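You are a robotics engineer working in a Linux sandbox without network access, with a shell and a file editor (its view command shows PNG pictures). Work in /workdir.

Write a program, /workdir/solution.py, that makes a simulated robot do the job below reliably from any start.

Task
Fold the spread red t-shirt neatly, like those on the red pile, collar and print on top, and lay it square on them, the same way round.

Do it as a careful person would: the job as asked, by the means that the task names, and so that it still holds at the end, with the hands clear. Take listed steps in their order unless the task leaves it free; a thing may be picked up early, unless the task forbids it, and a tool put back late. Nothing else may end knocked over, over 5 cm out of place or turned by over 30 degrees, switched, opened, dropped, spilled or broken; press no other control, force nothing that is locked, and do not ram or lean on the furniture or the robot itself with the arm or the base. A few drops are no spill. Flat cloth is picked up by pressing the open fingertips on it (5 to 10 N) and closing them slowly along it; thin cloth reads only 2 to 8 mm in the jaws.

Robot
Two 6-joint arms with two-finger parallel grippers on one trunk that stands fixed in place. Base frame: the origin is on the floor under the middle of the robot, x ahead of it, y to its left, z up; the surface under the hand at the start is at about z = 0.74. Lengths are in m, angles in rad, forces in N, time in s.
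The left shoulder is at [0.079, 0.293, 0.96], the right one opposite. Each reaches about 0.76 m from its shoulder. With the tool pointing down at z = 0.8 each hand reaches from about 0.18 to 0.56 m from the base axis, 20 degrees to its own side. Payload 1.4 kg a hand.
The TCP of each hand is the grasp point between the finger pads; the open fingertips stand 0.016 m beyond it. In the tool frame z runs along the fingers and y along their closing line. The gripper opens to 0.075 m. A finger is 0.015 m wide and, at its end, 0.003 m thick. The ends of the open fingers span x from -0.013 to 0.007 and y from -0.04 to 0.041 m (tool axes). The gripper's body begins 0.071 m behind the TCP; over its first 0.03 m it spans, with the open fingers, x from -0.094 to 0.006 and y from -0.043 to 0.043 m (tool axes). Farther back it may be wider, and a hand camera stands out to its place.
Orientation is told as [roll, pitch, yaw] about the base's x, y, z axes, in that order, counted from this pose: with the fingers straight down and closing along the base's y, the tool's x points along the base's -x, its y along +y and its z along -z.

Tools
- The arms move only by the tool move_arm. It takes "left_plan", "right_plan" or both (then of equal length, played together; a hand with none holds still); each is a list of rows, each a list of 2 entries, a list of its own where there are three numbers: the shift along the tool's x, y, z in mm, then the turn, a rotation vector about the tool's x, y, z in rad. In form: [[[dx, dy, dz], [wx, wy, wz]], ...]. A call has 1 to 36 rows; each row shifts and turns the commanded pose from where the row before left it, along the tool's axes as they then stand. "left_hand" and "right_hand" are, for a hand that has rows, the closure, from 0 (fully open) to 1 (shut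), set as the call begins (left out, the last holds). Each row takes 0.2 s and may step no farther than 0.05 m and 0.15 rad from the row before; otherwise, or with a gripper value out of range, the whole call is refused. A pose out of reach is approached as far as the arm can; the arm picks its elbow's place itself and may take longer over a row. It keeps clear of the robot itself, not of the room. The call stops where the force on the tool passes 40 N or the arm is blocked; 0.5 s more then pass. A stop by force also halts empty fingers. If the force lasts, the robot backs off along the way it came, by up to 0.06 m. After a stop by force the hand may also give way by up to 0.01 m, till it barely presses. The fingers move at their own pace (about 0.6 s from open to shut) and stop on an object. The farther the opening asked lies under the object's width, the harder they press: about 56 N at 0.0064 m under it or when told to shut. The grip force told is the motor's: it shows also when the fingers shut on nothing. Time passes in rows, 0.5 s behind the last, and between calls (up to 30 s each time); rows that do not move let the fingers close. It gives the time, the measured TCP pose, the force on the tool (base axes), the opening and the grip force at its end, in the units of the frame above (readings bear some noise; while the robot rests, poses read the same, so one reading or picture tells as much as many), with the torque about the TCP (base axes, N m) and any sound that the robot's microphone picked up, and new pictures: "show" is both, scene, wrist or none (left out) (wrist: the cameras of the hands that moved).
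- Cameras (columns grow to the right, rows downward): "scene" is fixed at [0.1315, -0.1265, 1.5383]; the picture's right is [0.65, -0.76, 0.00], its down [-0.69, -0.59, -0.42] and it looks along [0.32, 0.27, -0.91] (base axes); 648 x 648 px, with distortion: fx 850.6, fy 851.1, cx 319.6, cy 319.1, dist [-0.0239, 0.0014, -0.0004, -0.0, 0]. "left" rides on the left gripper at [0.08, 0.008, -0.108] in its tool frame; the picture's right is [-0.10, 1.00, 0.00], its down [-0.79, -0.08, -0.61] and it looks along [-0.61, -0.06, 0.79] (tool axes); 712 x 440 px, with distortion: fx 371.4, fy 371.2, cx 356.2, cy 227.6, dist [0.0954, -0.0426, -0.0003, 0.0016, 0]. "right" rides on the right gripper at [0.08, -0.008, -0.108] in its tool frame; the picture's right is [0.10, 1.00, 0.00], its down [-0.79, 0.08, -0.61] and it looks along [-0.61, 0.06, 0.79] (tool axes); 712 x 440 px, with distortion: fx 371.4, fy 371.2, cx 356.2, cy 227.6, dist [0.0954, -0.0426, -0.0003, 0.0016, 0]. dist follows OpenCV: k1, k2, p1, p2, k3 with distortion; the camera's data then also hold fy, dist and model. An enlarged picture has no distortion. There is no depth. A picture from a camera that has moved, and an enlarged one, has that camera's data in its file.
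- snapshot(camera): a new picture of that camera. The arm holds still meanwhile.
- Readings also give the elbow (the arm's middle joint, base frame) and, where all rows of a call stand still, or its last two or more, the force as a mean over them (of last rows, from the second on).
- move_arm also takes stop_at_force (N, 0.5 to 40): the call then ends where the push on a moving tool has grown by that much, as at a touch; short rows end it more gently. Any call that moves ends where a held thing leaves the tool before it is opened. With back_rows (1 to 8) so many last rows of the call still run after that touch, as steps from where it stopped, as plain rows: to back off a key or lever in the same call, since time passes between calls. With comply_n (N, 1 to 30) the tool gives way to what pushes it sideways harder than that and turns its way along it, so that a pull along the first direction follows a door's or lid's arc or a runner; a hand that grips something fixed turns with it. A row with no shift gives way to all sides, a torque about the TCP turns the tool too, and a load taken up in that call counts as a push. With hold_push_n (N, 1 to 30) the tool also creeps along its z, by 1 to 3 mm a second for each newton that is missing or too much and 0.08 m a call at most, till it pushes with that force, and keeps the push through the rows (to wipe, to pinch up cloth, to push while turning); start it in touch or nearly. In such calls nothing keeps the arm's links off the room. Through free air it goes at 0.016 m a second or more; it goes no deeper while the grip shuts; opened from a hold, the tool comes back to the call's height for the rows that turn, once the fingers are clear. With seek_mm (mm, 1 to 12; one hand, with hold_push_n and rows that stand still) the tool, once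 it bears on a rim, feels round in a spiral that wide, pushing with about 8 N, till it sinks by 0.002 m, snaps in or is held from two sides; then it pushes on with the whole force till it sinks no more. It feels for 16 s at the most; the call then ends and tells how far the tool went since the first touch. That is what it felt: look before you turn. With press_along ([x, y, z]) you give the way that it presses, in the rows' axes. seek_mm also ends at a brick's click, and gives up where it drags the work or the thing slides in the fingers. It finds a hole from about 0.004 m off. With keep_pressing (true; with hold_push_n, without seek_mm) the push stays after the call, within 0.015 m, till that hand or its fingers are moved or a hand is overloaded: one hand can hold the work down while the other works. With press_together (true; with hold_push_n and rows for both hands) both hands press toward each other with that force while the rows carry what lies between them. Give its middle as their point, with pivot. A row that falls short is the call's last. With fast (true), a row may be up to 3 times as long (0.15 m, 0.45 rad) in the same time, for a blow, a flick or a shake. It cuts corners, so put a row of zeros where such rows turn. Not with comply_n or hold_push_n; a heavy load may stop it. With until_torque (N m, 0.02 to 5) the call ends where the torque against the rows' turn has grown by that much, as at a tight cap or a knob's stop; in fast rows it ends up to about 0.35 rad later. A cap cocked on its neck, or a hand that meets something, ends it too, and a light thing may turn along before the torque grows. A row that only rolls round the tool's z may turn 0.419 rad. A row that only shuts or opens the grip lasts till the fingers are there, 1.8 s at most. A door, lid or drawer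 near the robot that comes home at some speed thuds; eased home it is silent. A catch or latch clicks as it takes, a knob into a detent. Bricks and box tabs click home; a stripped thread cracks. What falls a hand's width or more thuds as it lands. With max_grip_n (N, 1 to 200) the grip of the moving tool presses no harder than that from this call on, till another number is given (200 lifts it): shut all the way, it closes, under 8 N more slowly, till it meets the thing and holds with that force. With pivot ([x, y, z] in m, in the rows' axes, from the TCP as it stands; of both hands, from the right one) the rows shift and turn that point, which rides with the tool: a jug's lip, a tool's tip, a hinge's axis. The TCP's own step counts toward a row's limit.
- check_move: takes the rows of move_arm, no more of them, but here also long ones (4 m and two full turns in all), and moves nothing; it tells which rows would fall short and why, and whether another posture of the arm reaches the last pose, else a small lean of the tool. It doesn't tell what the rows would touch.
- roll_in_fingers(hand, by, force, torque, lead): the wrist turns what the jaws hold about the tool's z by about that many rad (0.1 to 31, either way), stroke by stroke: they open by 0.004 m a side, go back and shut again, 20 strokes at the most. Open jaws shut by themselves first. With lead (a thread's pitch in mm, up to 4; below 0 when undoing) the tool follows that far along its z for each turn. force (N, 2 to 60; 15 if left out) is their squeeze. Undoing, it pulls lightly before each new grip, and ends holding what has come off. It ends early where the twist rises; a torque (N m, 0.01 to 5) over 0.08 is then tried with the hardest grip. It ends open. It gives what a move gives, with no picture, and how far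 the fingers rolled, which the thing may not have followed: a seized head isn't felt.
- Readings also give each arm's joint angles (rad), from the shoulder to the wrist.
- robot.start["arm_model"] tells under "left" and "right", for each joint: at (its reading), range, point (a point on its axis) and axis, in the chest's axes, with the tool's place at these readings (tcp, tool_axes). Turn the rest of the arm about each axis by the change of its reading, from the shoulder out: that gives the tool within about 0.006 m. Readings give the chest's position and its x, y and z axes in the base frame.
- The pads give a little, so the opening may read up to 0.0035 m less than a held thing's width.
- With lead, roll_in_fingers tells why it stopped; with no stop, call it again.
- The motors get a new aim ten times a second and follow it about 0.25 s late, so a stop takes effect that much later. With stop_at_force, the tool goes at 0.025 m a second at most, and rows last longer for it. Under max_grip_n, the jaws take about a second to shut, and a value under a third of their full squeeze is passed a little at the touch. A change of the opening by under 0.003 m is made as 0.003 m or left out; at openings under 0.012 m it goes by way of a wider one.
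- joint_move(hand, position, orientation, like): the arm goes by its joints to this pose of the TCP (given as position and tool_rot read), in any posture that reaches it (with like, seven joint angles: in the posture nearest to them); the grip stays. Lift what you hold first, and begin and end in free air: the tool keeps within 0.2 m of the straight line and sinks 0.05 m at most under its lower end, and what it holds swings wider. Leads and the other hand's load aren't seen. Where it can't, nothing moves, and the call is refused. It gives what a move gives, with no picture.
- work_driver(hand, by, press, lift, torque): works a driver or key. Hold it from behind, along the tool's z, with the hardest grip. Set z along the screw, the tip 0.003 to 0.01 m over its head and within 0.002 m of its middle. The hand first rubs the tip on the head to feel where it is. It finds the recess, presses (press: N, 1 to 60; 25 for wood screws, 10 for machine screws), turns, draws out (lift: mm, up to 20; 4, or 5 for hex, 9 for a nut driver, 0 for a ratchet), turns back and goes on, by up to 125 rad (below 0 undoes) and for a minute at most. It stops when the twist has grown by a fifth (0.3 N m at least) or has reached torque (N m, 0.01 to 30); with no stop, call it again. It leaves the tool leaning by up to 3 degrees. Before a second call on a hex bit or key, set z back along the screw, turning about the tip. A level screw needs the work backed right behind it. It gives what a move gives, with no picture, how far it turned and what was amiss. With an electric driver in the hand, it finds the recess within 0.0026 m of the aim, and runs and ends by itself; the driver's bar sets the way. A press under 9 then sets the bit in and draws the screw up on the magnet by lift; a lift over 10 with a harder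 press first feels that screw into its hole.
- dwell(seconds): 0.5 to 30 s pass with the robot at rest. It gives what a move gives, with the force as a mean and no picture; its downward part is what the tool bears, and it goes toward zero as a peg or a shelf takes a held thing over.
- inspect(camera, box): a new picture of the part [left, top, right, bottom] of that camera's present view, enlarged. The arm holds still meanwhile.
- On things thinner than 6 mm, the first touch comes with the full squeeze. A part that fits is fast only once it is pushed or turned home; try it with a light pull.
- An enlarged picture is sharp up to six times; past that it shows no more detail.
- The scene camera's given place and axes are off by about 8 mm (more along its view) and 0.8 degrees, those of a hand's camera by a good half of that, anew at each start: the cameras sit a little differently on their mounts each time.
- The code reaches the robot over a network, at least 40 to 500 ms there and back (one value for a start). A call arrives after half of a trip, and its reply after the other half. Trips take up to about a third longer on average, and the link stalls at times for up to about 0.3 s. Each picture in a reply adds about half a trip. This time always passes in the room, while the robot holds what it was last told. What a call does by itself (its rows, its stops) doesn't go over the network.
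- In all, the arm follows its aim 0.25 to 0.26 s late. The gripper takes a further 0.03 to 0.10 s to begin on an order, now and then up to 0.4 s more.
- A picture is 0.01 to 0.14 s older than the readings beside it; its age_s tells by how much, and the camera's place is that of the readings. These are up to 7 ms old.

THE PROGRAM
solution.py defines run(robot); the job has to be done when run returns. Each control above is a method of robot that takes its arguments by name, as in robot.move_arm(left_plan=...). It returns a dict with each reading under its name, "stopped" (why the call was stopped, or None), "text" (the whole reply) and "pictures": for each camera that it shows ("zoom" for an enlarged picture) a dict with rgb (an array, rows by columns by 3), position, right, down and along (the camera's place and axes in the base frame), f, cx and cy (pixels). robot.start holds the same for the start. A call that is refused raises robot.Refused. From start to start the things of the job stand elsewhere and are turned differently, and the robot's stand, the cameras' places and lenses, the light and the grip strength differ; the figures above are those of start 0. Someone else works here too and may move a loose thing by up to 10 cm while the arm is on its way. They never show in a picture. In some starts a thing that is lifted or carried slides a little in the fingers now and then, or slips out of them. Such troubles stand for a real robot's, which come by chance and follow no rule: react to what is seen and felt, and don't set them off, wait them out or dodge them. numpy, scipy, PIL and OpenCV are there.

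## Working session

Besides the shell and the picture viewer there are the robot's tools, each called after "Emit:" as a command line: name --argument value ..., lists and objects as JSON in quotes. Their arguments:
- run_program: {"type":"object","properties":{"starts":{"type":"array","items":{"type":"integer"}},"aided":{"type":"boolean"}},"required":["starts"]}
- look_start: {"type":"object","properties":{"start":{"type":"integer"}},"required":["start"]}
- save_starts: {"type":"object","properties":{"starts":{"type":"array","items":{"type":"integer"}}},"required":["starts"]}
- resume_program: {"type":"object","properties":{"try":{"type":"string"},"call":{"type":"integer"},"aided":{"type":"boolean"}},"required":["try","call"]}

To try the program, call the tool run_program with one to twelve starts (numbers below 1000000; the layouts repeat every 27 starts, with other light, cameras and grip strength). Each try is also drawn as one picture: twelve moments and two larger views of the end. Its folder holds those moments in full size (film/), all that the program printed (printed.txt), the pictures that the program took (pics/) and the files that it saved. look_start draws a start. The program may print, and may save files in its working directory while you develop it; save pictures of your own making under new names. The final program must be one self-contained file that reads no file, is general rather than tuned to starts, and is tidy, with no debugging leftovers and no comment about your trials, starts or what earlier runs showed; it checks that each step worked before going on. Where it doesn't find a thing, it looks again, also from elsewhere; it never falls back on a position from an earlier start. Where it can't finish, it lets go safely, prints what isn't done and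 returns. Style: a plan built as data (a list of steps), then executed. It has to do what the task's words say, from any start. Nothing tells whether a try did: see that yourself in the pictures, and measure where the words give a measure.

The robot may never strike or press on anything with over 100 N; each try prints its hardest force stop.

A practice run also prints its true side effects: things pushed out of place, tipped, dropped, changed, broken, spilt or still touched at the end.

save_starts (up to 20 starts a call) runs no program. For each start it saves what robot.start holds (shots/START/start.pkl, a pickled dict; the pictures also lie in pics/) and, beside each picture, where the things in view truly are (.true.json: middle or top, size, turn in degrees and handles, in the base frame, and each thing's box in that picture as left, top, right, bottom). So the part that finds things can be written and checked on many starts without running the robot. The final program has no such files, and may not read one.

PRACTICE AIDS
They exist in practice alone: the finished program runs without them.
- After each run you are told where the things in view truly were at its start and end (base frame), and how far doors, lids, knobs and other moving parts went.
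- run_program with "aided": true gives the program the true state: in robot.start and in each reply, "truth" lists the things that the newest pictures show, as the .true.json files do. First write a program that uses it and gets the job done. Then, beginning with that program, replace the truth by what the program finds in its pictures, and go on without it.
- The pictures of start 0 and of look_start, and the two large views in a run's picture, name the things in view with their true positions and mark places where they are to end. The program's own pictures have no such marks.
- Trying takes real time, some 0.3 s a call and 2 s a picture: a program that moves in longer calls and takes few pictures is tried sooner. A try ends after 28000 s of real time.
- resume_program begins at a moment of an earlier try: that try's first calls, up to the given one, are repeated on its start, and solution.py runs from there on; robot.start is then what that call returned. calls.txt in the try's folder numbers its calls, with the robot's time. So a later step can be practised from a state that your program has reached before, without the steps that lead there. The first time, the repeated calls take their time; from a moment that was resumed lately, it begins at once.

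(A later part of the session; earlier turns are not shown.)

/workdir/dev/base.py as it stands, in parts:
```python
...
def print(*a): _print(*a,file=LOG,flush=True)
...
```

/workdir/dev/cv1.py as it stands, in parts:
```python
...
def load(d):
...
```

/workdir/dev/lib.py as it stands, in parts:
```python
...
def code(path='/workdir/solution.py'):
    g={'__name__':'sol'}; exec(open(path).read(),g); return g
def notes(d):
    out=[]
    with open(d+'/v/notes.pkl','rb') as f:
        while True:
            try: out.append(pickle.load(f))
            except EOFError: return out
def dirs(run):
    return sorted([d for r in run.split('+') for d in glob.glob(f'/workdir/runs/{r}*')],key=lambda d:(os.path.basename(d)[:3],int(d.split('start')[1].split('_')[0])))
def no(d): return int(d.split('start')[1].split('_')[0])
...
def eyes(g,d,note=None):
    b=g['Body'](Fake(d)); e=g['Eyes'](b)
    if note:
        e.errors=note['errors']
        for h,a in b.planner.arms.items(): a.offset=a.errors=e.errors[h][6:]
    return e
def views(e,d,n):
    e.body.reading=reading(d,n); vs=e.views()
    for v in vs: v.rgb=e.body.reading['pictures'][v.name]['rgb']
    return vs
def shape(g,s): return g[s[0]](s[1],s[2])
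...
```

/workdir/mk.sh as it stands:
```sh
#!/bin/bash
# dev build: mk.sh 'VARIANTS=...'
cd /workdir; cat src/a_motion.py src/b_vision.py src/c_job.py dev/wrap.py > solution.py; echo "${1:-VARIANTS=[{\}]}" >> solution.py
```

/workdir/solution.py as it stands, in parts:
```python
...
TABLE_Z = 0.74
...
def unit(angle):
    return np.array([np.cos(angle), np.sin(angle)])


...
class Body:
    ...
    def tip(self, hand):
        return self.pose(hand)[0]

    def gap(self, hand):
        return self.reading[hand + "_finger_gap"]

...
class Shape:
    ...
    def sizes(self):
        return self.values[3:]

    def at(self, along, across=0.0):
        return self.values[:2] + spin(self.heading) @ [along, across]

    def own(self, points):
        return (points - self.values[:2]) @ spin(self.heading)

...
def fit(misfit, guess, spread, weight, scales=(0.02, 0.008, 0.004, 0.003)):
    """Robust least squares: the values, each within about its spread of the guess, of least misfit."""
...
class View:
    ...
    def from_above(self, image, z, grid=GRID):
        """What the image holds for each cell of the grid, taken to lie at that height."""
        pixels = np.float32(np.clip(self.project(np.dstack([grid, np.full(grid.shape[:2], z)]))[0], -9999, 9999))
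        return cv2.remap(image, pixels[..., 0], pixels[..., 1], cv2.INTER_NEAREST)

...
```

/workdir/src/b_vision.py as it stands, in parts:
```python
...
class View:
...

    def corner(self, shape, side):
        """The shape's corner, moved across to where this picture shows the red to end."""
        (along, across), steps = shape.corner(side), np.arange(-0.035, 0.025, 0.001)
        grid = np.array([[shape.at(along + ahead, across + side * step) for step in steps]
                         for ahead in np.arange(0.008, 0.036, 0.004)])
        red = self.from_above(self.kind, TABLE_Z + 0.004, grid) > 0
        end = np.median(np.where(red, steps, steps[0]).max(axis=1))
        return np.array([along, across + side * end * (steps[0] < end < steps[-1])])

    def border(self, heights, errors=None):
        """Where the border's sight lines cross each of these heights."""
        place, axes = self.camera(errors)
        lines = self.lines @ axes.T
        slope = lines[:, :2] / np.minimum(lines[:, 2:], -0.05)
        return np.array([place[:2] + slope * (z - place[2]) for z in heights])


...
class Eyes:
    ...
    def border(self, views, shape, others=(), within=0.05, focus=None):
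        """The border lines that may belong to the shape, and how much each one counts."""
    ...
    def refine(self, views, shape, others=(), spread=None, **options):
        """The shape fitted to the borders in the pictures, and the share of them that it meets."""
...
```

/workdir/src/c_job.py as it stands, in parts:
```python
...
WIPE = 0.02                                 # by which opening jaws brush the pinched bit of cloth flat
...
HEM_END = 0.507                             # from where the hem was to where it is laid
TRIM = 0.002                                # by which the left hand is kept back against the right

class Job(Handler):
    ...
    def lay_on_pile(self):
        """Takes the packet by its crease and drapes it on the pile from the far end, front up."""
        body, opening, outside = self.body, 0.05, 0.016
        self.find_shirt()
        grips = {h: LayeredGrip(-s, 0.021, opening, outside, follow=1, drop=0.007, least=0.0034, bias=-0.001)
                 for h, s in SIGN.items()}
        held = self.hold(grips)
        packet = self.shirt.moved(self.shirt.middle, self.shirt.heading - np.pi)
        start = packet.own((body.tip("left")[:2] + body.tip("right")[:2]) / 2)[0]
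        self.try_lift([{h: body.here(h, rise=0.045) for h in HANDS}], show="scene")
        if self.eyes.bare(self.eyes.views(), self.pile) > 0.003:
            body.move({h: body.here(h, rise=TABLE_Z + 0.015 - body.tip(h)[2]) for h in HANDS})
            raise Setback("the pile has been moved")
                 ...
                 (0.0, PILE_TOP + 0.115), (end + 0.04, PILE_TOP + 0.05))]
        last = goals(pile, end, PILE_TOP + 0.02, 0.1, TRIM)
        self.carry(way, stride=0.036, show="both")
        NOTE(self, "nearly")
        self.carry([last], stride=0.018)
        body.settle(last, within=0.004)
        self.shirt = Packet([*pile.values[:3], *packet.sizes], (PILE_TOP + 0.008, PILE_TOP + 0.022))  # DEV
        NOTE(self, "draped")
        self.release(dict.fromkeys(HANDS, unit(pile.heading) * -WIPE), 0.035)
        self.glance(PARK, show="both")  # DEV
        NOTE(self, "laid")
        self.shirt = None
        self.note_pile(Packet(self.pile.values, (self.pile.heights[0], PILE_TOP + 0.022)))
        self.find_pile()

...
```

```bash
cd /workdir/dev && cat > bite.py <<'EOF'
import sys,re
from lib import *
g=code('/workdir/solution.py'); R=[]
def end(v,sh,across,z):
    steps=np.arange(-0.025,0.025,0.001); a=-sh.sizes[0]/2
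    grid=np.array([[sh.at(a-s,across+c) for s in steps] for c in np.arange(-0.012,0.013,0.004)])
    red=v.from_above(v.kind,z,grid)>0
    return a-np.median(np.where(red,steps,steps[0]).max(axis=1))
for d in dirs(sys.argv[1]):
    cur=''; got={}
    for nt in notes(d):
        if nt['what'].startswith('==='): cur=nt['what']
        elif 'lay the' in cur: got[nt['what']]=nt
    if 'draped' not in got or not got['laid']['truth']: continue
    calls=[]
    with open(d+'/v/calls.pkl','rb') as f:
        while True:
            try: calls.append(pickle.load(f))
            except EOFError: break
    nt=got['approached']; e=eyes(g,d,nt); vs={v.name:v for v in views(e,d,nt['n'])}; sh=shape(g,nt['shapes'][0])
    row=[no(d)]; b={};fit={}
    for h in('left','right'):
        e.body.reading=calls[got['level']['n']-1][1]; a,c=sh.own(e.body.tip(h)[:2])
        m=end(vs[h],sh,c,g['TABLE_Z']+0.005); b[h]=(a+0.025-m)*1000; fit[h]=(m+sh.sizes[0]/2)*1000
    e.body.reading=calls[got['draped']['n']-1][1]; l,r=e.body.tip('left'),e.body.tip('right'); gp=[e.body.gap(h)*1000 for h in('left','right')]
    t=got['laid']['truth']['small red t-shirt']; c=np.array(t['own_corners']); m=(l+r)/2
    n,h=(t['neck'][1]-m[1])*1000,((c[0,1]+c[1,1])/2-m[1])*1000
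    R.append([no(d),fit['left'],fit['right'],b['left'],b['right'],b['left']-b['right'],*gp,n,h,(n+h)/2,(l-r)[0]*1000,(t['neck'][0]-m[0])*1000])
R=np.array(R); np.set_printoptions(precision=1,suppress=True,linewidth=200,threshold=9999)
print('no fitL fitR biteL biteR diff gapL gapR n h common dx len'); print(R[-24:]); print(R.mean(0)); print(R.std(0))
np.set_printoptions(precision=2)
for k,nm in((8,'n'),(9,'h'),(10,'common'),(6,'gapL'),(7,'gapR'),(12,'len')): print(nm,np.corrcoef(R.T)[k])
EOF
OMP_NUM_THREADS=1 python3 bite.py 032+036+037+038
```

```text
no fitL fitR biteL biteR diff gapL gapR n h common dx len
[[1182.    -3.   -10.    39.5   40.5   -1.     5.     5.2  -12.9   14.6    0.8    7.3  205. ]
 [1183.    -1.    -4.    36.2   34.3    2.     5.1    5.3   -5.4   14.1    4.4    7.9  206.4]
 [1184.    -4.    -6.    41.6   35.2    6.3    6.5    5.7   15.8  -21.7   -3.     6.6  198.6]
 [1185.    -3.    -3.    40.5   32.9    7.5    3.7    5.5    7.5   -1.5    3.     4.   199.5]
 [1186.    25.    -0.    12.7   29.9  -17.3    1.8    5.   -23.4   -6.9  -15.2    0.1  205.8]
 [1187.     5.    -2.    30.2   35.6   -5.4    2.5    5.3  -29.9   18.1   -5.9    5.3  220.6]
 [1188.    -4.    -4.    41.9   36.     5.9    3.7    6.6   -4.5   -9.5   -7.     4.9  208.8]
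 [1189.    -0.    -8.    30.8   39.    -8.2    3.7    5.9  -30.2   -0.2  -15.2    6.   205.5]
 [1190.     3.    -3.    33.5   33.7   -0.2    6.3    4.9   -7.3    2.2   -2.6    8.5  208.8]
 [1191.    -3.    -4.    39.1   36.7    2.4    7.8    7.1   -8.7    6.3   -1.2    6.6  202.8]
 [1192.     3.     3.    34.2   25.3    8.9    3.6    4.8    7.9   16.4   12.1   -0.3  208.5]
 [1193.    -5.    -1.    41.7   30.    11.6    6.3    5.    -2.7    9.3    3.3    3.4  195.3]
 [1194.    -1.    -7.    35.7   36.9   -1.2    7.6    6.2   -8.9    4.1   -2.4    9.7  206.2]
 [1195.    -4.    -7.    41.1   35.9    5.3    5.1    5.8   15.9    9.9   12.9    7.7  189.8]
 [1196.    -2.    -0.    37.8   29.2    8.6    5.4    5.1   -7.5    7.    -0.3    7.4  202. ]
 [1197.    -6.    -6.    42.4   36.     6.4    6.5    4.6   13.9   11.9   12.9    5.8  190. ]
 [1198.    -0.     2.    34.5   31.6    2.9    3.5    5.5  -31.2    4.3  -13.4    8.1  195.8]
 [1199.    -3.    -6.    38.6   35.6    3.     6.     6.3    4.    -4.5   -0.2    3.8  203.6]
 [1200.    -9.    -6.    45.6   38.1    7.5    4.2    5.5  -24.6    3.9  -10.4    6.5  199.8]
 [1201.    -8.    -4.    43.    35.1    7.9    7.     5.     0.8   14.3    7.6    4.7  197.4]
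 [1202.    -3.    -9.    37.7   41.    -3.3    5.5    6.6    5.7   10.2    8.     5.2  193.8]
 [1203.    -4.    -0.    39.    31.5    7.5    5.3    7.6  -12.1    3.4   -4.4    1.7  197.8]
 [1204.    -6.    -7.    41.5   39.3    2.3    6.9    5.     1.6    4.6    3.1    9.1  205.9]
 [1205.    -0.    -5.    35.5   35.4    0.1    5.4    5.1  -14.8  -20.8  -17.8    9.5  197.7]]
[1172.5   -1.    -1.5   37.1   33.2    3.9    5.5    5.4   -4.6    3.1   -0.8    6.6  200.9]
[27.5  5.1  5.3  5.3  5.2  6.5  1.3  1.  12.9 11.2  8.1  2.5  6.3]
n [-0.16 -0.3  -0.13  0.38  0.11  0.22  0.39  0.11  1.   -0.12  0.72  0.03 -0.33]
h [ 0.11 -0.12  0.3   0.09 -0.3   0.31 -0.07 -0.21 -0.12  1.    0.61 -0.17 -0.06]
common [-0.05 -0.32  0.11  0.36 -0.12  0.39  0.26 -0.06  0.72  0.61  1.   -0.09 -0.3 ]
gapL [-0.27 -0.44  0.06  0.48 -0.02  0.4   1.   -0.05  0.39 -0.07  0.26  0.35 -0.38]
gapR [ 0.23 -0.25 -0.59  0.17  0.61 -0.35 -0.05  1.    0.11 -0.21 -0.06 -0.16  0.29]
len [ 0.18  0.33 -0.28 -0.39  0.26 -0.53 -0.38  0.29 -0.33 -0.06 -0.3  -0.13  1.  ]
```

```bash
cd /workdir && python3 - <<'EOF'
p='src/b_vision.py'; s=open(p).read()
def rep(a,b):
    global s
    assert s.count(a)==1,(s.count(a),a); s=s.replace(a,b)
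i=s.index('    def corner(self, shape, side):\n        """The shape\'s corner, moved'); j=s.index('    def border(self, heights, errors=None):')
s=s[:i]+'''    def corner(self, shape, side):
        """The shape's corner on that side, moved to where this picture shows its two edges."""
        corner, steps = shape.corner(side), np.arange(-0.035, 0.025, 0.001)
        across, along = np.array([0, side]), np.array([-1, 0])
        for out, beside in ((across, along), (along, across)):
            grid = np.array([[shape.at(*(corner + step * out - back * beside)) for step in steps]
                             for back in np.arange(0.008, 0.036, 0.004)])
            red = self.from_above(self.kind, TABLE_Z + 0.004, grid) > 0
            end = np.median(np.where(red, steps, steps[0]).max(axis=1))
            if steps[0] < end < steps[-1]:
                corner = corner + end * out
        return corner

'''+s[j:]
open(p,'w').write(s)
p='src/c_job.py'; s=open(p).read()
rep('''        body, opening, outside = self.body, 0.05, 0.016
''','''        body, opening, outside = self.body, CREASE_OPENING, 0.016
''')
rep('follow=1, drop=0.007, least=0.0034, bias=-0.001)','follow=1, drop=0.007, least=0.0043, bias=-0.001)')
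rep('''unit(pile.heading) * -WIPE), 0.035)''','''unit(pile.heading) * -0.6 * bite), 0.035)''')
rep('''TRIM = 0.002 ''','''CREASE_OPENING = 0.058
TRIM = 0.002 ''')
open(p,'w').write(s)
EOF
./mk.sh "VARIANTS=[{'CREASE_OPENING':0.057},{'CREASE_OPENING':0.064}]"; cd dev; cat > t_edge2.py <<'EOF'
import sys; from lib import *
g=code('/workdir/solution.py')
run,step=sys.argv[1],sys.argv[2]; R=[]
for d in dirs(run):
    N=notes(d); cur=''; first=True
    for i,nt in enumerate(N):
        if nt['what'].startswith('==='): cur=nt['what']
        if step in cur and 'slide' not in cur and nt['what']=='approached' and first:
            first=False
            e=eyes(g,d,nt); vs=views(e,d,nt['n']); sh=shape(g,nt['shapes'][0]); pile=shape(g,nt['shapes'][1]); row=[]
            for v in sorted(vs,key=lambda v:v.name):
                if v.name=='scene': continue
                P=type(sh).__name__=='Packet'; s=g['SIGN'][v.name]*(-1 if P else 1); near=sh
                if not P:
                    f,share=e.refine([v],sh,[pile],np.r_[0.02,0.02,0.01,0*sh.sizes],focus=(e.body.tip(v.name)[:2],0.16)); near=f if share>0.5 else sh
                row+=list((v.corner(near,s)-near.corner(s))*[1000,s*1000])
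            R.append(row); print(no(d),np.round(row).astype(int).tolist(),end='; ')
print(); print(np.mean(R,0).round(1),np.std(R,0).round(1))
EOF
OMP_NUM_THREADS=1 python3 t_edge2.py 037+038 'fold the hem';  OMP_NUM_THREADS=1 python3 t_edge2.py 037+038 'lay the'; cd ..;  OMP_NUM_THREADS=1 python3 dev/mock2.py 1 2>&1 | grep -E "Not|Could|Error|start|cpu|File|MOCK|miss" | uniq | cut -c1-200
```

```text
1182 [2, -5, 0, 2]; 1183 [0, -10, -1, -5]; 1184 [-12, -14, 0, 1]; 1185 [0, -1, 0, -8]; 1186 [0, 1, 0, 3]; 1187 [-3, -20, 0, -5]; 1188 [0, -10, -1, 2]; 1189 [-3, -15, 0, 2]; 1190 [-1, -4, 0, -5]; 1191 [3, -19, 0, -10]; 1192 [4, -5, 0, -5]; 1193 [0, -7, 0, 0]; 1194 [-1, -4, 0, -7]; 1195 [0, -1, 0, 2]; 1196 [-3, -18, 0, 4]; 1197 [0, 3, 0, 1]; 1198 [-2, -5, -1, -1]; 1199 [-9, -5, 0, 3]; 1200 [-1, -1, 0, -4]; 1201 [1, -6, -1, -8]; 1202 [0, 0, 0, -6]; 1203 [-1, -2, 0, -7]; 1204 [1, -8, 0, -9]; 1205 [-1, -6, 0, -3]; 
[-1.1 -6.7 -0.2 -2.6] [3.3 6.3 0.4 4.4]
1182 [-3, 1, -9, 2]; 1183 [-3, -6, -4, 1]; 1184 [-4, 2, -6, -3]; 1185 [-3, -4, -3, 0]; 1186 [-2, -16, 1, 5]; 1187 [-2, -1, -7, -5]; 1188 [-4, 1, -4, -6]; 1189 [0, 1, -8, 0]; 1190 [3, 7, -3, 0]; 1191 [-3, -1, -4, -5]; 1192 [-4, -13, -2, -2]; 1193 [-4, 6, 0, 0]; 1194 [-1, 0, -7, 0]; 1195 [-4, -1, -7, -4]; 1196 [-1, -8, 1, -5]; 1197 [-6, 1, -4, 0]; 1198 [0, 4, 4, -3]; 1199 [-3, 1, -5, -11]; 1200 [-9, 1, -5, -1]; 1201 [-9, 0, -4, -4]; 1202 [-3, 0, -9, -3]; 1203 [6, 7, 16, -9]; 1204 [-6, -4, -7, -2]; 1205 [0, 1, -5, 1]; 
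[-2.7 -0.9 -3.4 -2.2] [3.2 5.4 5.1 3.5]
== start 1
cpu 8.2 sim 305
```

```bash
cd /workdir/dev && OMP_NUM_THREADS=1 python3 t_corner.py 038 'lay the' | grep 1203; grep -A12 "=== lay" ../runs/038_start1203/log.txt | cut -c1-220 | grep -E "hover|look|push=6 " | head
```

```text
1203 | [ 0.237  0.192 -0.004] | r along  -0.0 out   0.0 sh 0.00 gap 3.0 | l along   0.0 out  -0.0 sh 0.00 gap 1.9
  * look 0.0 shirt [ 0.339  0.135  3.178  0.237  0.192 -0.004]
  * hover {'left': array([0., 0.]), 'right': array([-0.,  0.])} {'left': array([0.   , 0.014]), 'right': array([ 0.  , -0.03])} shirt [ 0.339  0.135  3.178  0.237  0.192 -0.004]
```

View /workdir/dev/m.png

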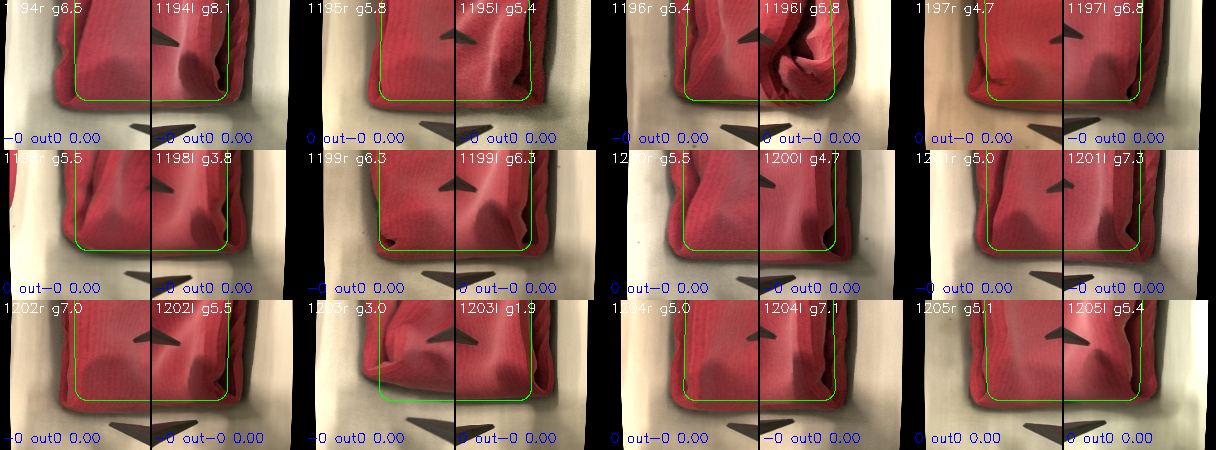

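Emit:
run_program --starts '[1206,1207,1208,1209,1210,1211,1212,1213,1214,1215,1216,1217]' --aided true

```text
start 1206: the program ran to its end; ended at 282 s after 108 calls; force stops 0; side effects: none; picture: runs/039_start1206/film.png
truly, at the start (base frame, m): small red t-shirt middle [0.497, 0.03, 0.742], its own corners (two of the hem, then the upper outer ends) [[0.27, -0.191, 0.742], [0.211, 0.169, 0.743], [0.578, 0.321, 0.743], [0.666, -0.22, 0.743]], the middle of its top edge [0.718, 0.066, 0.742], 100% lying open; folded red t-shirt middle [0.332, -0.461, 0.771], turned -89.0 degrees; folded red t-shirt middle [0.329, -0.458, 0.75], turned -91.0 degrees
truly, at the end (base frame, m): small red t-shirt middle [0.341, -0.461, 0.794], its own corners (two of the hem, then the upper outer ends) [[0.462, -0.403, 0.789], [0.457, -0.509, 0.782], [0.384, -0.411, 0.791], [0.368, -0.506, 0.801]], the middle of its top edge [0.458, -0.475, 0.788], 27% lying open; folded red t-shirt middle [0.338, -0.458, 0.771], turned -89.0 degrees; folded red t-shirt middle [0.335, -0.458, 0.75], turned -91.0 degrees

start 1207: the program ran to its end; ended at 265 s after 109 calls; force stops 0; side effects: none; picture: runs/039_start1207/film.png
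truly, at the start (base frame, m): small red t-shirt middle [0.462, 0.013, 0.742], its own corners (two of the hem, then the upper outer ends) [[0.178, -0.128, 0.742], [0.233, 0.233, 0.743], [0.629, 0.266, 0.743], [0.546, -0.277, 0.743]], the middle of its top edge [0.683, -0.02, 0.742], 100% lying open; folded red t-shirt middle [0.332, -0.461, 0.771], turned -89.0 degrees; folded red t-shirt middle [0.329, -0.458, 0.75], turned -91.0 degrees
truly, at the end (base frame, m): small red t-shirt middle [0.327, -0.468, 0.794], its own corners (two of the hem, then the upper outer ends) [[0.461, -0.401, 0.785], [0.449, -0.524, 0.793], [0.352, -0.408, 0.794], [0.336, -0.534, 0.799]], the middle of its top edge [0.445, -0.492, 0.793], 27% lying open; folded red t-shirt middle [0.34, -0.465, 0.771], turned -90.0 degrees; folded red t-shirt middle [0.336, -0.469, 0.75], turned -92.0 degrees

start 1208: the program ran to its end; ended at 278 s after 111 calls; force stops 0; side effects: none; picture: runs/039_start1208/film.png
truly, at the start (base frame, m): small red t-shirt middle [0.491, 0.088, 0.742], its own corners (two of the hem, then the upper outer ends) [[0.25, -0.118, 0.742], [0.215, 0.245, 0.743], [0.592, 0.373, 0.743], [0.643, -0.174, 0.743]], the middle of its top edge [0.714, 0.109, 0.742], 100% lying open; folded red t-shirt middle [0.382, -0.411, 0.771], turned -89.0 degrees; folded red t-shirt middle [0.379, -0.408, 0.75], turned -91.0 degrees
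truly, at the end (base frame, m): small red t-shirt middle [0.385, -0.406, 0.796], its own corners (two of the hem, then the upper outer ends) [[0.518, -0.356, 0.784], [0.487, -0.442, 0.789], [0.426, -0.356, 0.796], [0.413, -0.457, 0.813]], the middle of its top edge [0.499, -0.398, 0.79], 26% lying open; folded red t-shirt middle [0.391, -0.408, 0.771], turned -91.0 degrees; folded red t-shirt middle [0.388, -0.41, 0.75], turned -93.0 degrees

start 1209: the program ran to its end; ended at 263 s after 111 calls; force stops 0; side effects: none; picture: runs/039_start1209/film.png
truly, at the start (base frame, m): small red t-shirt middle [0.464, -0.013, 0.742], its own corners (two of the hem, then the upper outer ends) [[0.21, -0.203, 0.742], [0.199, 0.162, 0.743], [0.583, 0.265, 0.743], [0.599, -0.284, 0.743]], the middle of its top edge [0.688, -0.006, 0.742], 100% lying open; folded red t-shirt middle [0.332, -0.461, 0.771], turned -89.0 degrees; folded red t-shirt middle [0.329, -0.458, 0.75], turned -91.0 degrees
truly, at the end (base frame, m): small red t-shirt middle [0.339, -0.457, 0.794], its own corners (two of the hem, then the upper outer ends) [[0.475, -0.384, 0.785], [0.457, -0.512, 0.792], [0.357, -0.409, 0.791], [0.346, -0.509, 0.802]], the middle of its top edge [0.458, -0.465, 0.791], 27% lying open; folded red t-shirt middle [0.361, -0.454, 0.771], turned -90.0 degrees; folded red t-shirt middle [0.357, -0.456, 0.75], turned -92.0 degrees

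start 1210: the program ran to its end; ended at 288 s after 111 calls; force stops 0; side effects: none; picture: runs/039_start1210/film.png
truly, at the start (base frame, m): small red t-shirt middle [0.46, -0.077, 0.742], its own corners (two of the hem, then the upper outer ends) [[0.165, -0.196, 0.742], [0.248, 0.159, 0.743], [0.646, 0.161, 0.743], [0.521, -0.373, 0.743]], the middle of its top edge [0.678, -0.128, 0.742], 100% lying open; folded red t-shirt middle [0.332, -0.561, 0.771], turned -89.0 degrees; folded red t-shirt middle [0.329, -0.558, 0.75], turned -91.0 degrees
truly, at the end (base frame, m): small red t-shirt middle [0.331, -0.547, 0.796], its own corners (two of the hem, then the upper outer ends) [[0.436, -0.456, 0.785], [0.43, -0.598, 0.787], [0.372, -0.495, 0.801], [0.361, -0.581, 0.805]], the middle of its top edge [0.448, -0.528, 0.784], 28% lying open; folded red t-shirt middle [0.341, -0.551, 0.771], turned -89.0 degrees; folded red t-shirt middle [0.338, -0.552, 0.75], turned -91.0 degrees

start 1211: the program ran to its end; ended at 270 s after 102 calls; force stops 0; side effects: none; picture: runs/039_start1211/film.png
truly, at the start (base frame, m): small red t-shirt middle [0.485, 0.035, 0.742], its own corners (two of the hem, then the upper outer ends) [[0.217, -0.134, 0.742], [0.235, 0.23, 0.743], [0.625, 0.303, 0.743], [0.598, -0.245, 0.743]], the middle of its top edge [0.709, 0.024, 0.742], 100% lying open; folded red t-shirt middle [0.332, -0.461, 0.771], turned -89.0 degrees; folded red t-shirt middle [0.329, -0.458, 0.75], turned -91.0 degrees
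truly, at the end (base frame, m): small red t-shirt middle [0.334, -0.455, 0.794], its own corners (two of the hem, then the upper outer ends) [[0.459, -0.383, 0.786], [0.444, -0.504, 0.783], [0.364, -0.415, 0.792], [0.35, -0.496, 0.798]], the middle of its top edge [0.452, -0.446, 0.794], 28% lying open; folded red t-shirt middle [0.34, -0.46, 0.75], turned -92.0 degrees

start 1212: the program ran to its end; ended at 304 s after 109 calls; force stops 0; side effects: none; picture: runs/039_start1212/film.png
truly, at the start (base frame, m): small red t-shirt middle [0.529, -0.121, 0.742], its own corners (two of the hem, then the upper outer ends) [[0.284, -0.323, 0.742], [0.256, 0.041, 0.743], [0.634, 0.163, 0.743], [0.677, -0.384, 0.743]], the middle of its top edge [0.752, -0.103, 0.742], 100% lying open; folded red t-shirt middle [0.382, -0.561, 0.771], turned -89.0 degrees; folded red t-shirt middle [0.379, -0.558, 0.75], turned -91.0 degrees
truly, at the end (base frame, m): small red t-shirt middle [0.38, -0.549, 0.794], its own corners (two of the hem, then the upper outer ends) [[0.492, -0.478, 0.788], [0.489, -0.607, 0.785], [0.422, -0.504, 0.796], [0.413, -0.582, 0.796]], the middle of its top edge [0.502, -0.535, 0.784], 28% lying open; folded red t-shirt middle [0.388, -0.555, 0.75], turned -92.0 degrees

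start 1213: the program ran to its end; ended at 280 s after 112 calls; force stops 0; side effects: none; picture: runs/039_start1213/film.png
truly, at the start (base frame, m): small red t-shirt middle [0.488, -0.076, 0.742], its own corners (two of the hem, then the upper outer ends) [[0.233, -0.265, 0.742], [0.223, 0.099, 0.743], [0.607, 0.202, 0.743], [0.622, -0.347, 0.743]], the middle of its top edge [0.712, -0.07, 0.742], 100% lying open; folded red t-shirt middle [0.332, -0.561, 0.771], turned -89.0 degrees; folded red t-shirt middle [0.329, -0.558, 0.75], turned -91.0 degrees
truly, at the end (base frame, m): small red t-shirt middle [0.343, -0.552, 0.795], its own corners (two of the hem, then the upper outer ends) [[0.467, -0.504, 0.79], [0.434, -0.579, 0.783], [0.376, -0.508, 0.795], [0.376, -0.575, 0.797]], the middle of its top edge [0.458, -0.55, 0.79], 26% lying open

start 1214: the program ran to its end; ended at 284 s after 118 calls; force stops 0; side effects: none; picture: runs/039_start1214/film.png
truly, at the start (base frame, m): small red t-shirt middle [0.463, 0.093, 0.742], its own corners (two of the hem, then the upper outer ends) [[0.197, -0.081, 0.742], [0.21, 0.283, 0.743], [0.599, 0.363, 0.743], [0.581, -0.186, 0.743]], the middle of its top edge [0.687, 0.085, 0.742], 100% lying open; folded red t-shirt middle [0.332, -0.411, 0.771], turned -89.0 degrees; folded red t-shirt middle [0.329, -0.408, 0.75], turned -91.0 degrees
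truly, at the end (base frame, m): small red t-shirt middle [0.346, -0.403, 0.793], its own corners (two of the hem, then the upper outer ends) [[0.477, -0.321, 0.788], [0.454, -0.449, 0.783], [0.366, -0.363, 0.79], [0.367, -0.453, 0.802]], the middle of its top edge [0.464, -0.422, 0.789], 29% lying open

start 1215: the program ran to its end; ended at 276 s after 109 calls; force stops 0; side effects: none; picture: runs/039_start1215/film.png
truly, at the start (base frame, m): small red t-shirt middle [0.491, 0.054, 0.742], its own corners (two of the hem, then the upper outer ends) [[0.21, -0.093, 0.742], [0.257, 0.268, 0.743], [0.653, 0.309, 0.743], [0.581, -0.235, 0.743]], the middle of its top edge [0.713, 0.024, 0.742], 100% lying open; folded red t-shirt middle [0.332, -0.411, 0.771], turned -89.0 degrees; folded red t-shirt middle [0.329, -0.408, 0.75], turned -91.0 degrees
truly, at the end (base frame, m): small red t-shirt middle [0.342, -0.41, 0.794], its own corners (two of the hem, then the upper outer ends) [[0.468, -0.348, 0.784], [0.458, -0.464, 0.785], [0.368, -0.359, 0.793], [0.358, -0.453, 0.799]], the middle of its top edge [0.461, -0.418, 0.787], 27% lying open; folded red t-shirt middle [0.35, -0.411, 0.771], turned -91.0 degrees; folded red t-shirt middle [0.347, -0.412, 0.75], turned -92.0 degrees

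start 1216: the program ran to its end; ended at 270 s after 111 calls; force stops 0; side effects: none; picture: runs/039_start1216/film.png
truly, at the start (base frame, m): small red t-shirt middle [0.467, 0.059, 0.742], its own corners (two of the hem, then the upper outer ends) [[0.246, -0.17, 0.742], [0.177, 0.189, 0.743], [0.54, 0.352, 0.743], [0.643, -0.187, 0.743]], the middle of its top edge [0.687, 0.101, 0.742], 100% lying open; folded red t-shirt middle [0.332, -0.411, 0.771], turned -89.0 degrees; folded red t-shirt middle [0.329, -0.408, 0.75], turned -91.0 degrees
truly, at the end (base frame, m): small red t-shirt middle [0.339, -0.408, 0.794], its own corners (two of the hem, then the upper outer ends) [[0.465, -0.36, 0.785], [0.452, -0.46, 0.79], [0.374, -0.366, 0.797], [0.363, -0.456, 0.798]], the middle of its top edge [0.458, -0.414, 0.784], 26% lying open; folded red t-shirt middle [0.347, -0.408, 0.771], turned -91.0 degrees; folded red t-shirt middle [0.342, -0.41, 0.75], turned -92.0 degrees

start 1217: the program ran to its end; ended at 277 s after 111 calls; force stops 0; side effects: none; picture: runs/039_start1217/film.png
truly, at the start (base frame, m): small red t-shirt middle [0.49, 0.011, 0.742], its own corners (two of the hem, then the upper outer ends) [[0.242, -0.186, 0.742], [0.22, 0.178, 0.743], [0.6, 0.293, 0.743], [0.633, -0.255, 0.743]], the middle of its top edge [0.714, 0.025, 0.742], 100% lying open; folded red t-shirt middle [0.332, -0.461, 0.771], turned -89.0 degrees
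truly, at the end (base frame, m): small red t-shirt middle [0.333, -0.457, 0.795], its own corners (two of the hem, then the upper outer ends) [[0.456, -0.388, 0.792], [0.453, -0.505, 0.791], [0.376, -0.433, 0.792], [0.358, -0.501, 0.81]], the middle of its top edge [0.453, -0.463, 0.79], 26% lying open
```

```bash
cd /workdir/dev; OMP_NUM_THREADS=1 python3 dstat.py 039 | grep -E "laid" ; grep -E "setback|Could|Not done" ../runs/039*/log.txt ../runs/039*/printed.txt | cut -c1-200; for d in ../runs/039*; do echo -n "$(grep -c pinched $d/log.txt) "; done; echo; OMP_NUM_THREADS=1 python3 sc.py 039;  BARE=1 OMP_NUM_THREADS=1 python3 stage.py 039 'lay the shirt' laid last 4 0.001 -0.17,0.17,-0.165,0.165
```

```text
      laid neck [119, -17] mid [3, -3] corners [[98, -115], [116, 106], [-99, 95], [-111, -88]] top 0.815 est [-10, 0]
      laid neck [104, -26] mid [-14, -2] corners [[112, -84], [115, 87], [-105, 101], [-125, -90]] top 0.814 est [-9, 3]
      laid neck [108, 14] mid [-7, 3] corners [[-107, -91], [109, -79], [124, 95], [-111, 90]] top 0.821 est [-12, 2]
      laid neck [98, -10] mid [-22, -3] corners [[-134, -100], [94, -94], [107, 102], [-119, 96]] top 0.814 est [-12, 2]
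      laid neck [107, 23] mid [-10, 4] corners [[-115, -96], [117, -68], [92, 124], [-123, 82]] top 0.818 est [-12, -4]
      laid neck [110, 15] mid [-8, 7] corners [[-114, -91], [100, -85], [110, 121], [-114, 106]] top 0.818 est [-10, 3]
      laid neck [110, 20] mid [-10, 5] corners [[-113, -95], [113, -74], [88, 123], [-121, 90]] top 0.816 est [-9, 1]
      laid neck [108, 6] mid [-8, 2] corners [[-101, -100], [105, -86], [110, 110], [-116, 87]] top 0.82 est [-10, 1]
      laid neck [115, -18] mid [-3, 0] corners [[-116, -94], [104, -97], [121, 120], [-100, 106]] top 0.817 est [-11, -6]
      laid neck [111, -5] mid [-8, 1] corners [[-119, -89], [101, -93], [109, 107], [-109, 97]] top 0.816 est [-10, 2]
      laid neck [111, -5] mid [-8, 0] corners [[-122, -89], [103, -94], [109, 103], [-107, 99]] top 0.816 est [-11, 1]
      laid neck [108, -2] mid [-13, 4] corners [[-122, -89], [100, -83], [100, 119], [-111, 99]] top 0.816 est [-8, 4]
4 4 4 4 4 4 4 4 4 4 4 4 
[[1206.     4.6    8.7    4.3    5.3   -5.5  -13.   -17.   119. ]
 [1208.     5.5    4.9    5.1    4.9   19.   -18.5   14.   108. ]
 [1216.     5.1    6.1    4.9    6.1   11.   -16.    -5.   111. ]
 [1210.     5.6    6.     5.2    5.    15.5  -15.5   23.   107. ]
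 [1214.     5.6    5.2    5.2    5.2    8.5  -45.5  -18.   115. ]
 [1212.     6.1    7.1    5.3    6.9   19.   -10.5   20.   110. ]
 [1211.     7.8    5.8    7.5    5.8   21.   -24.    15.   110. ]
 [1207.     6.3    8.4    5.9    8.    -6.5  -23.5  -26.   104. ]
 [1215.     7.9    6.     7.7    6.    -9.    -2.    -5.   111. ]
 [1209.     6.5    8.6    6.3    8.2    5.5  -22.5  -10.    98. ]
 [1217.     7.1    6.8    7.1    6.5   -1.5  -16.    -2.   108. ]
 [1213.     7.     7.4    6.8    7.2   11.5  -20.5    6.   108. ]]
```

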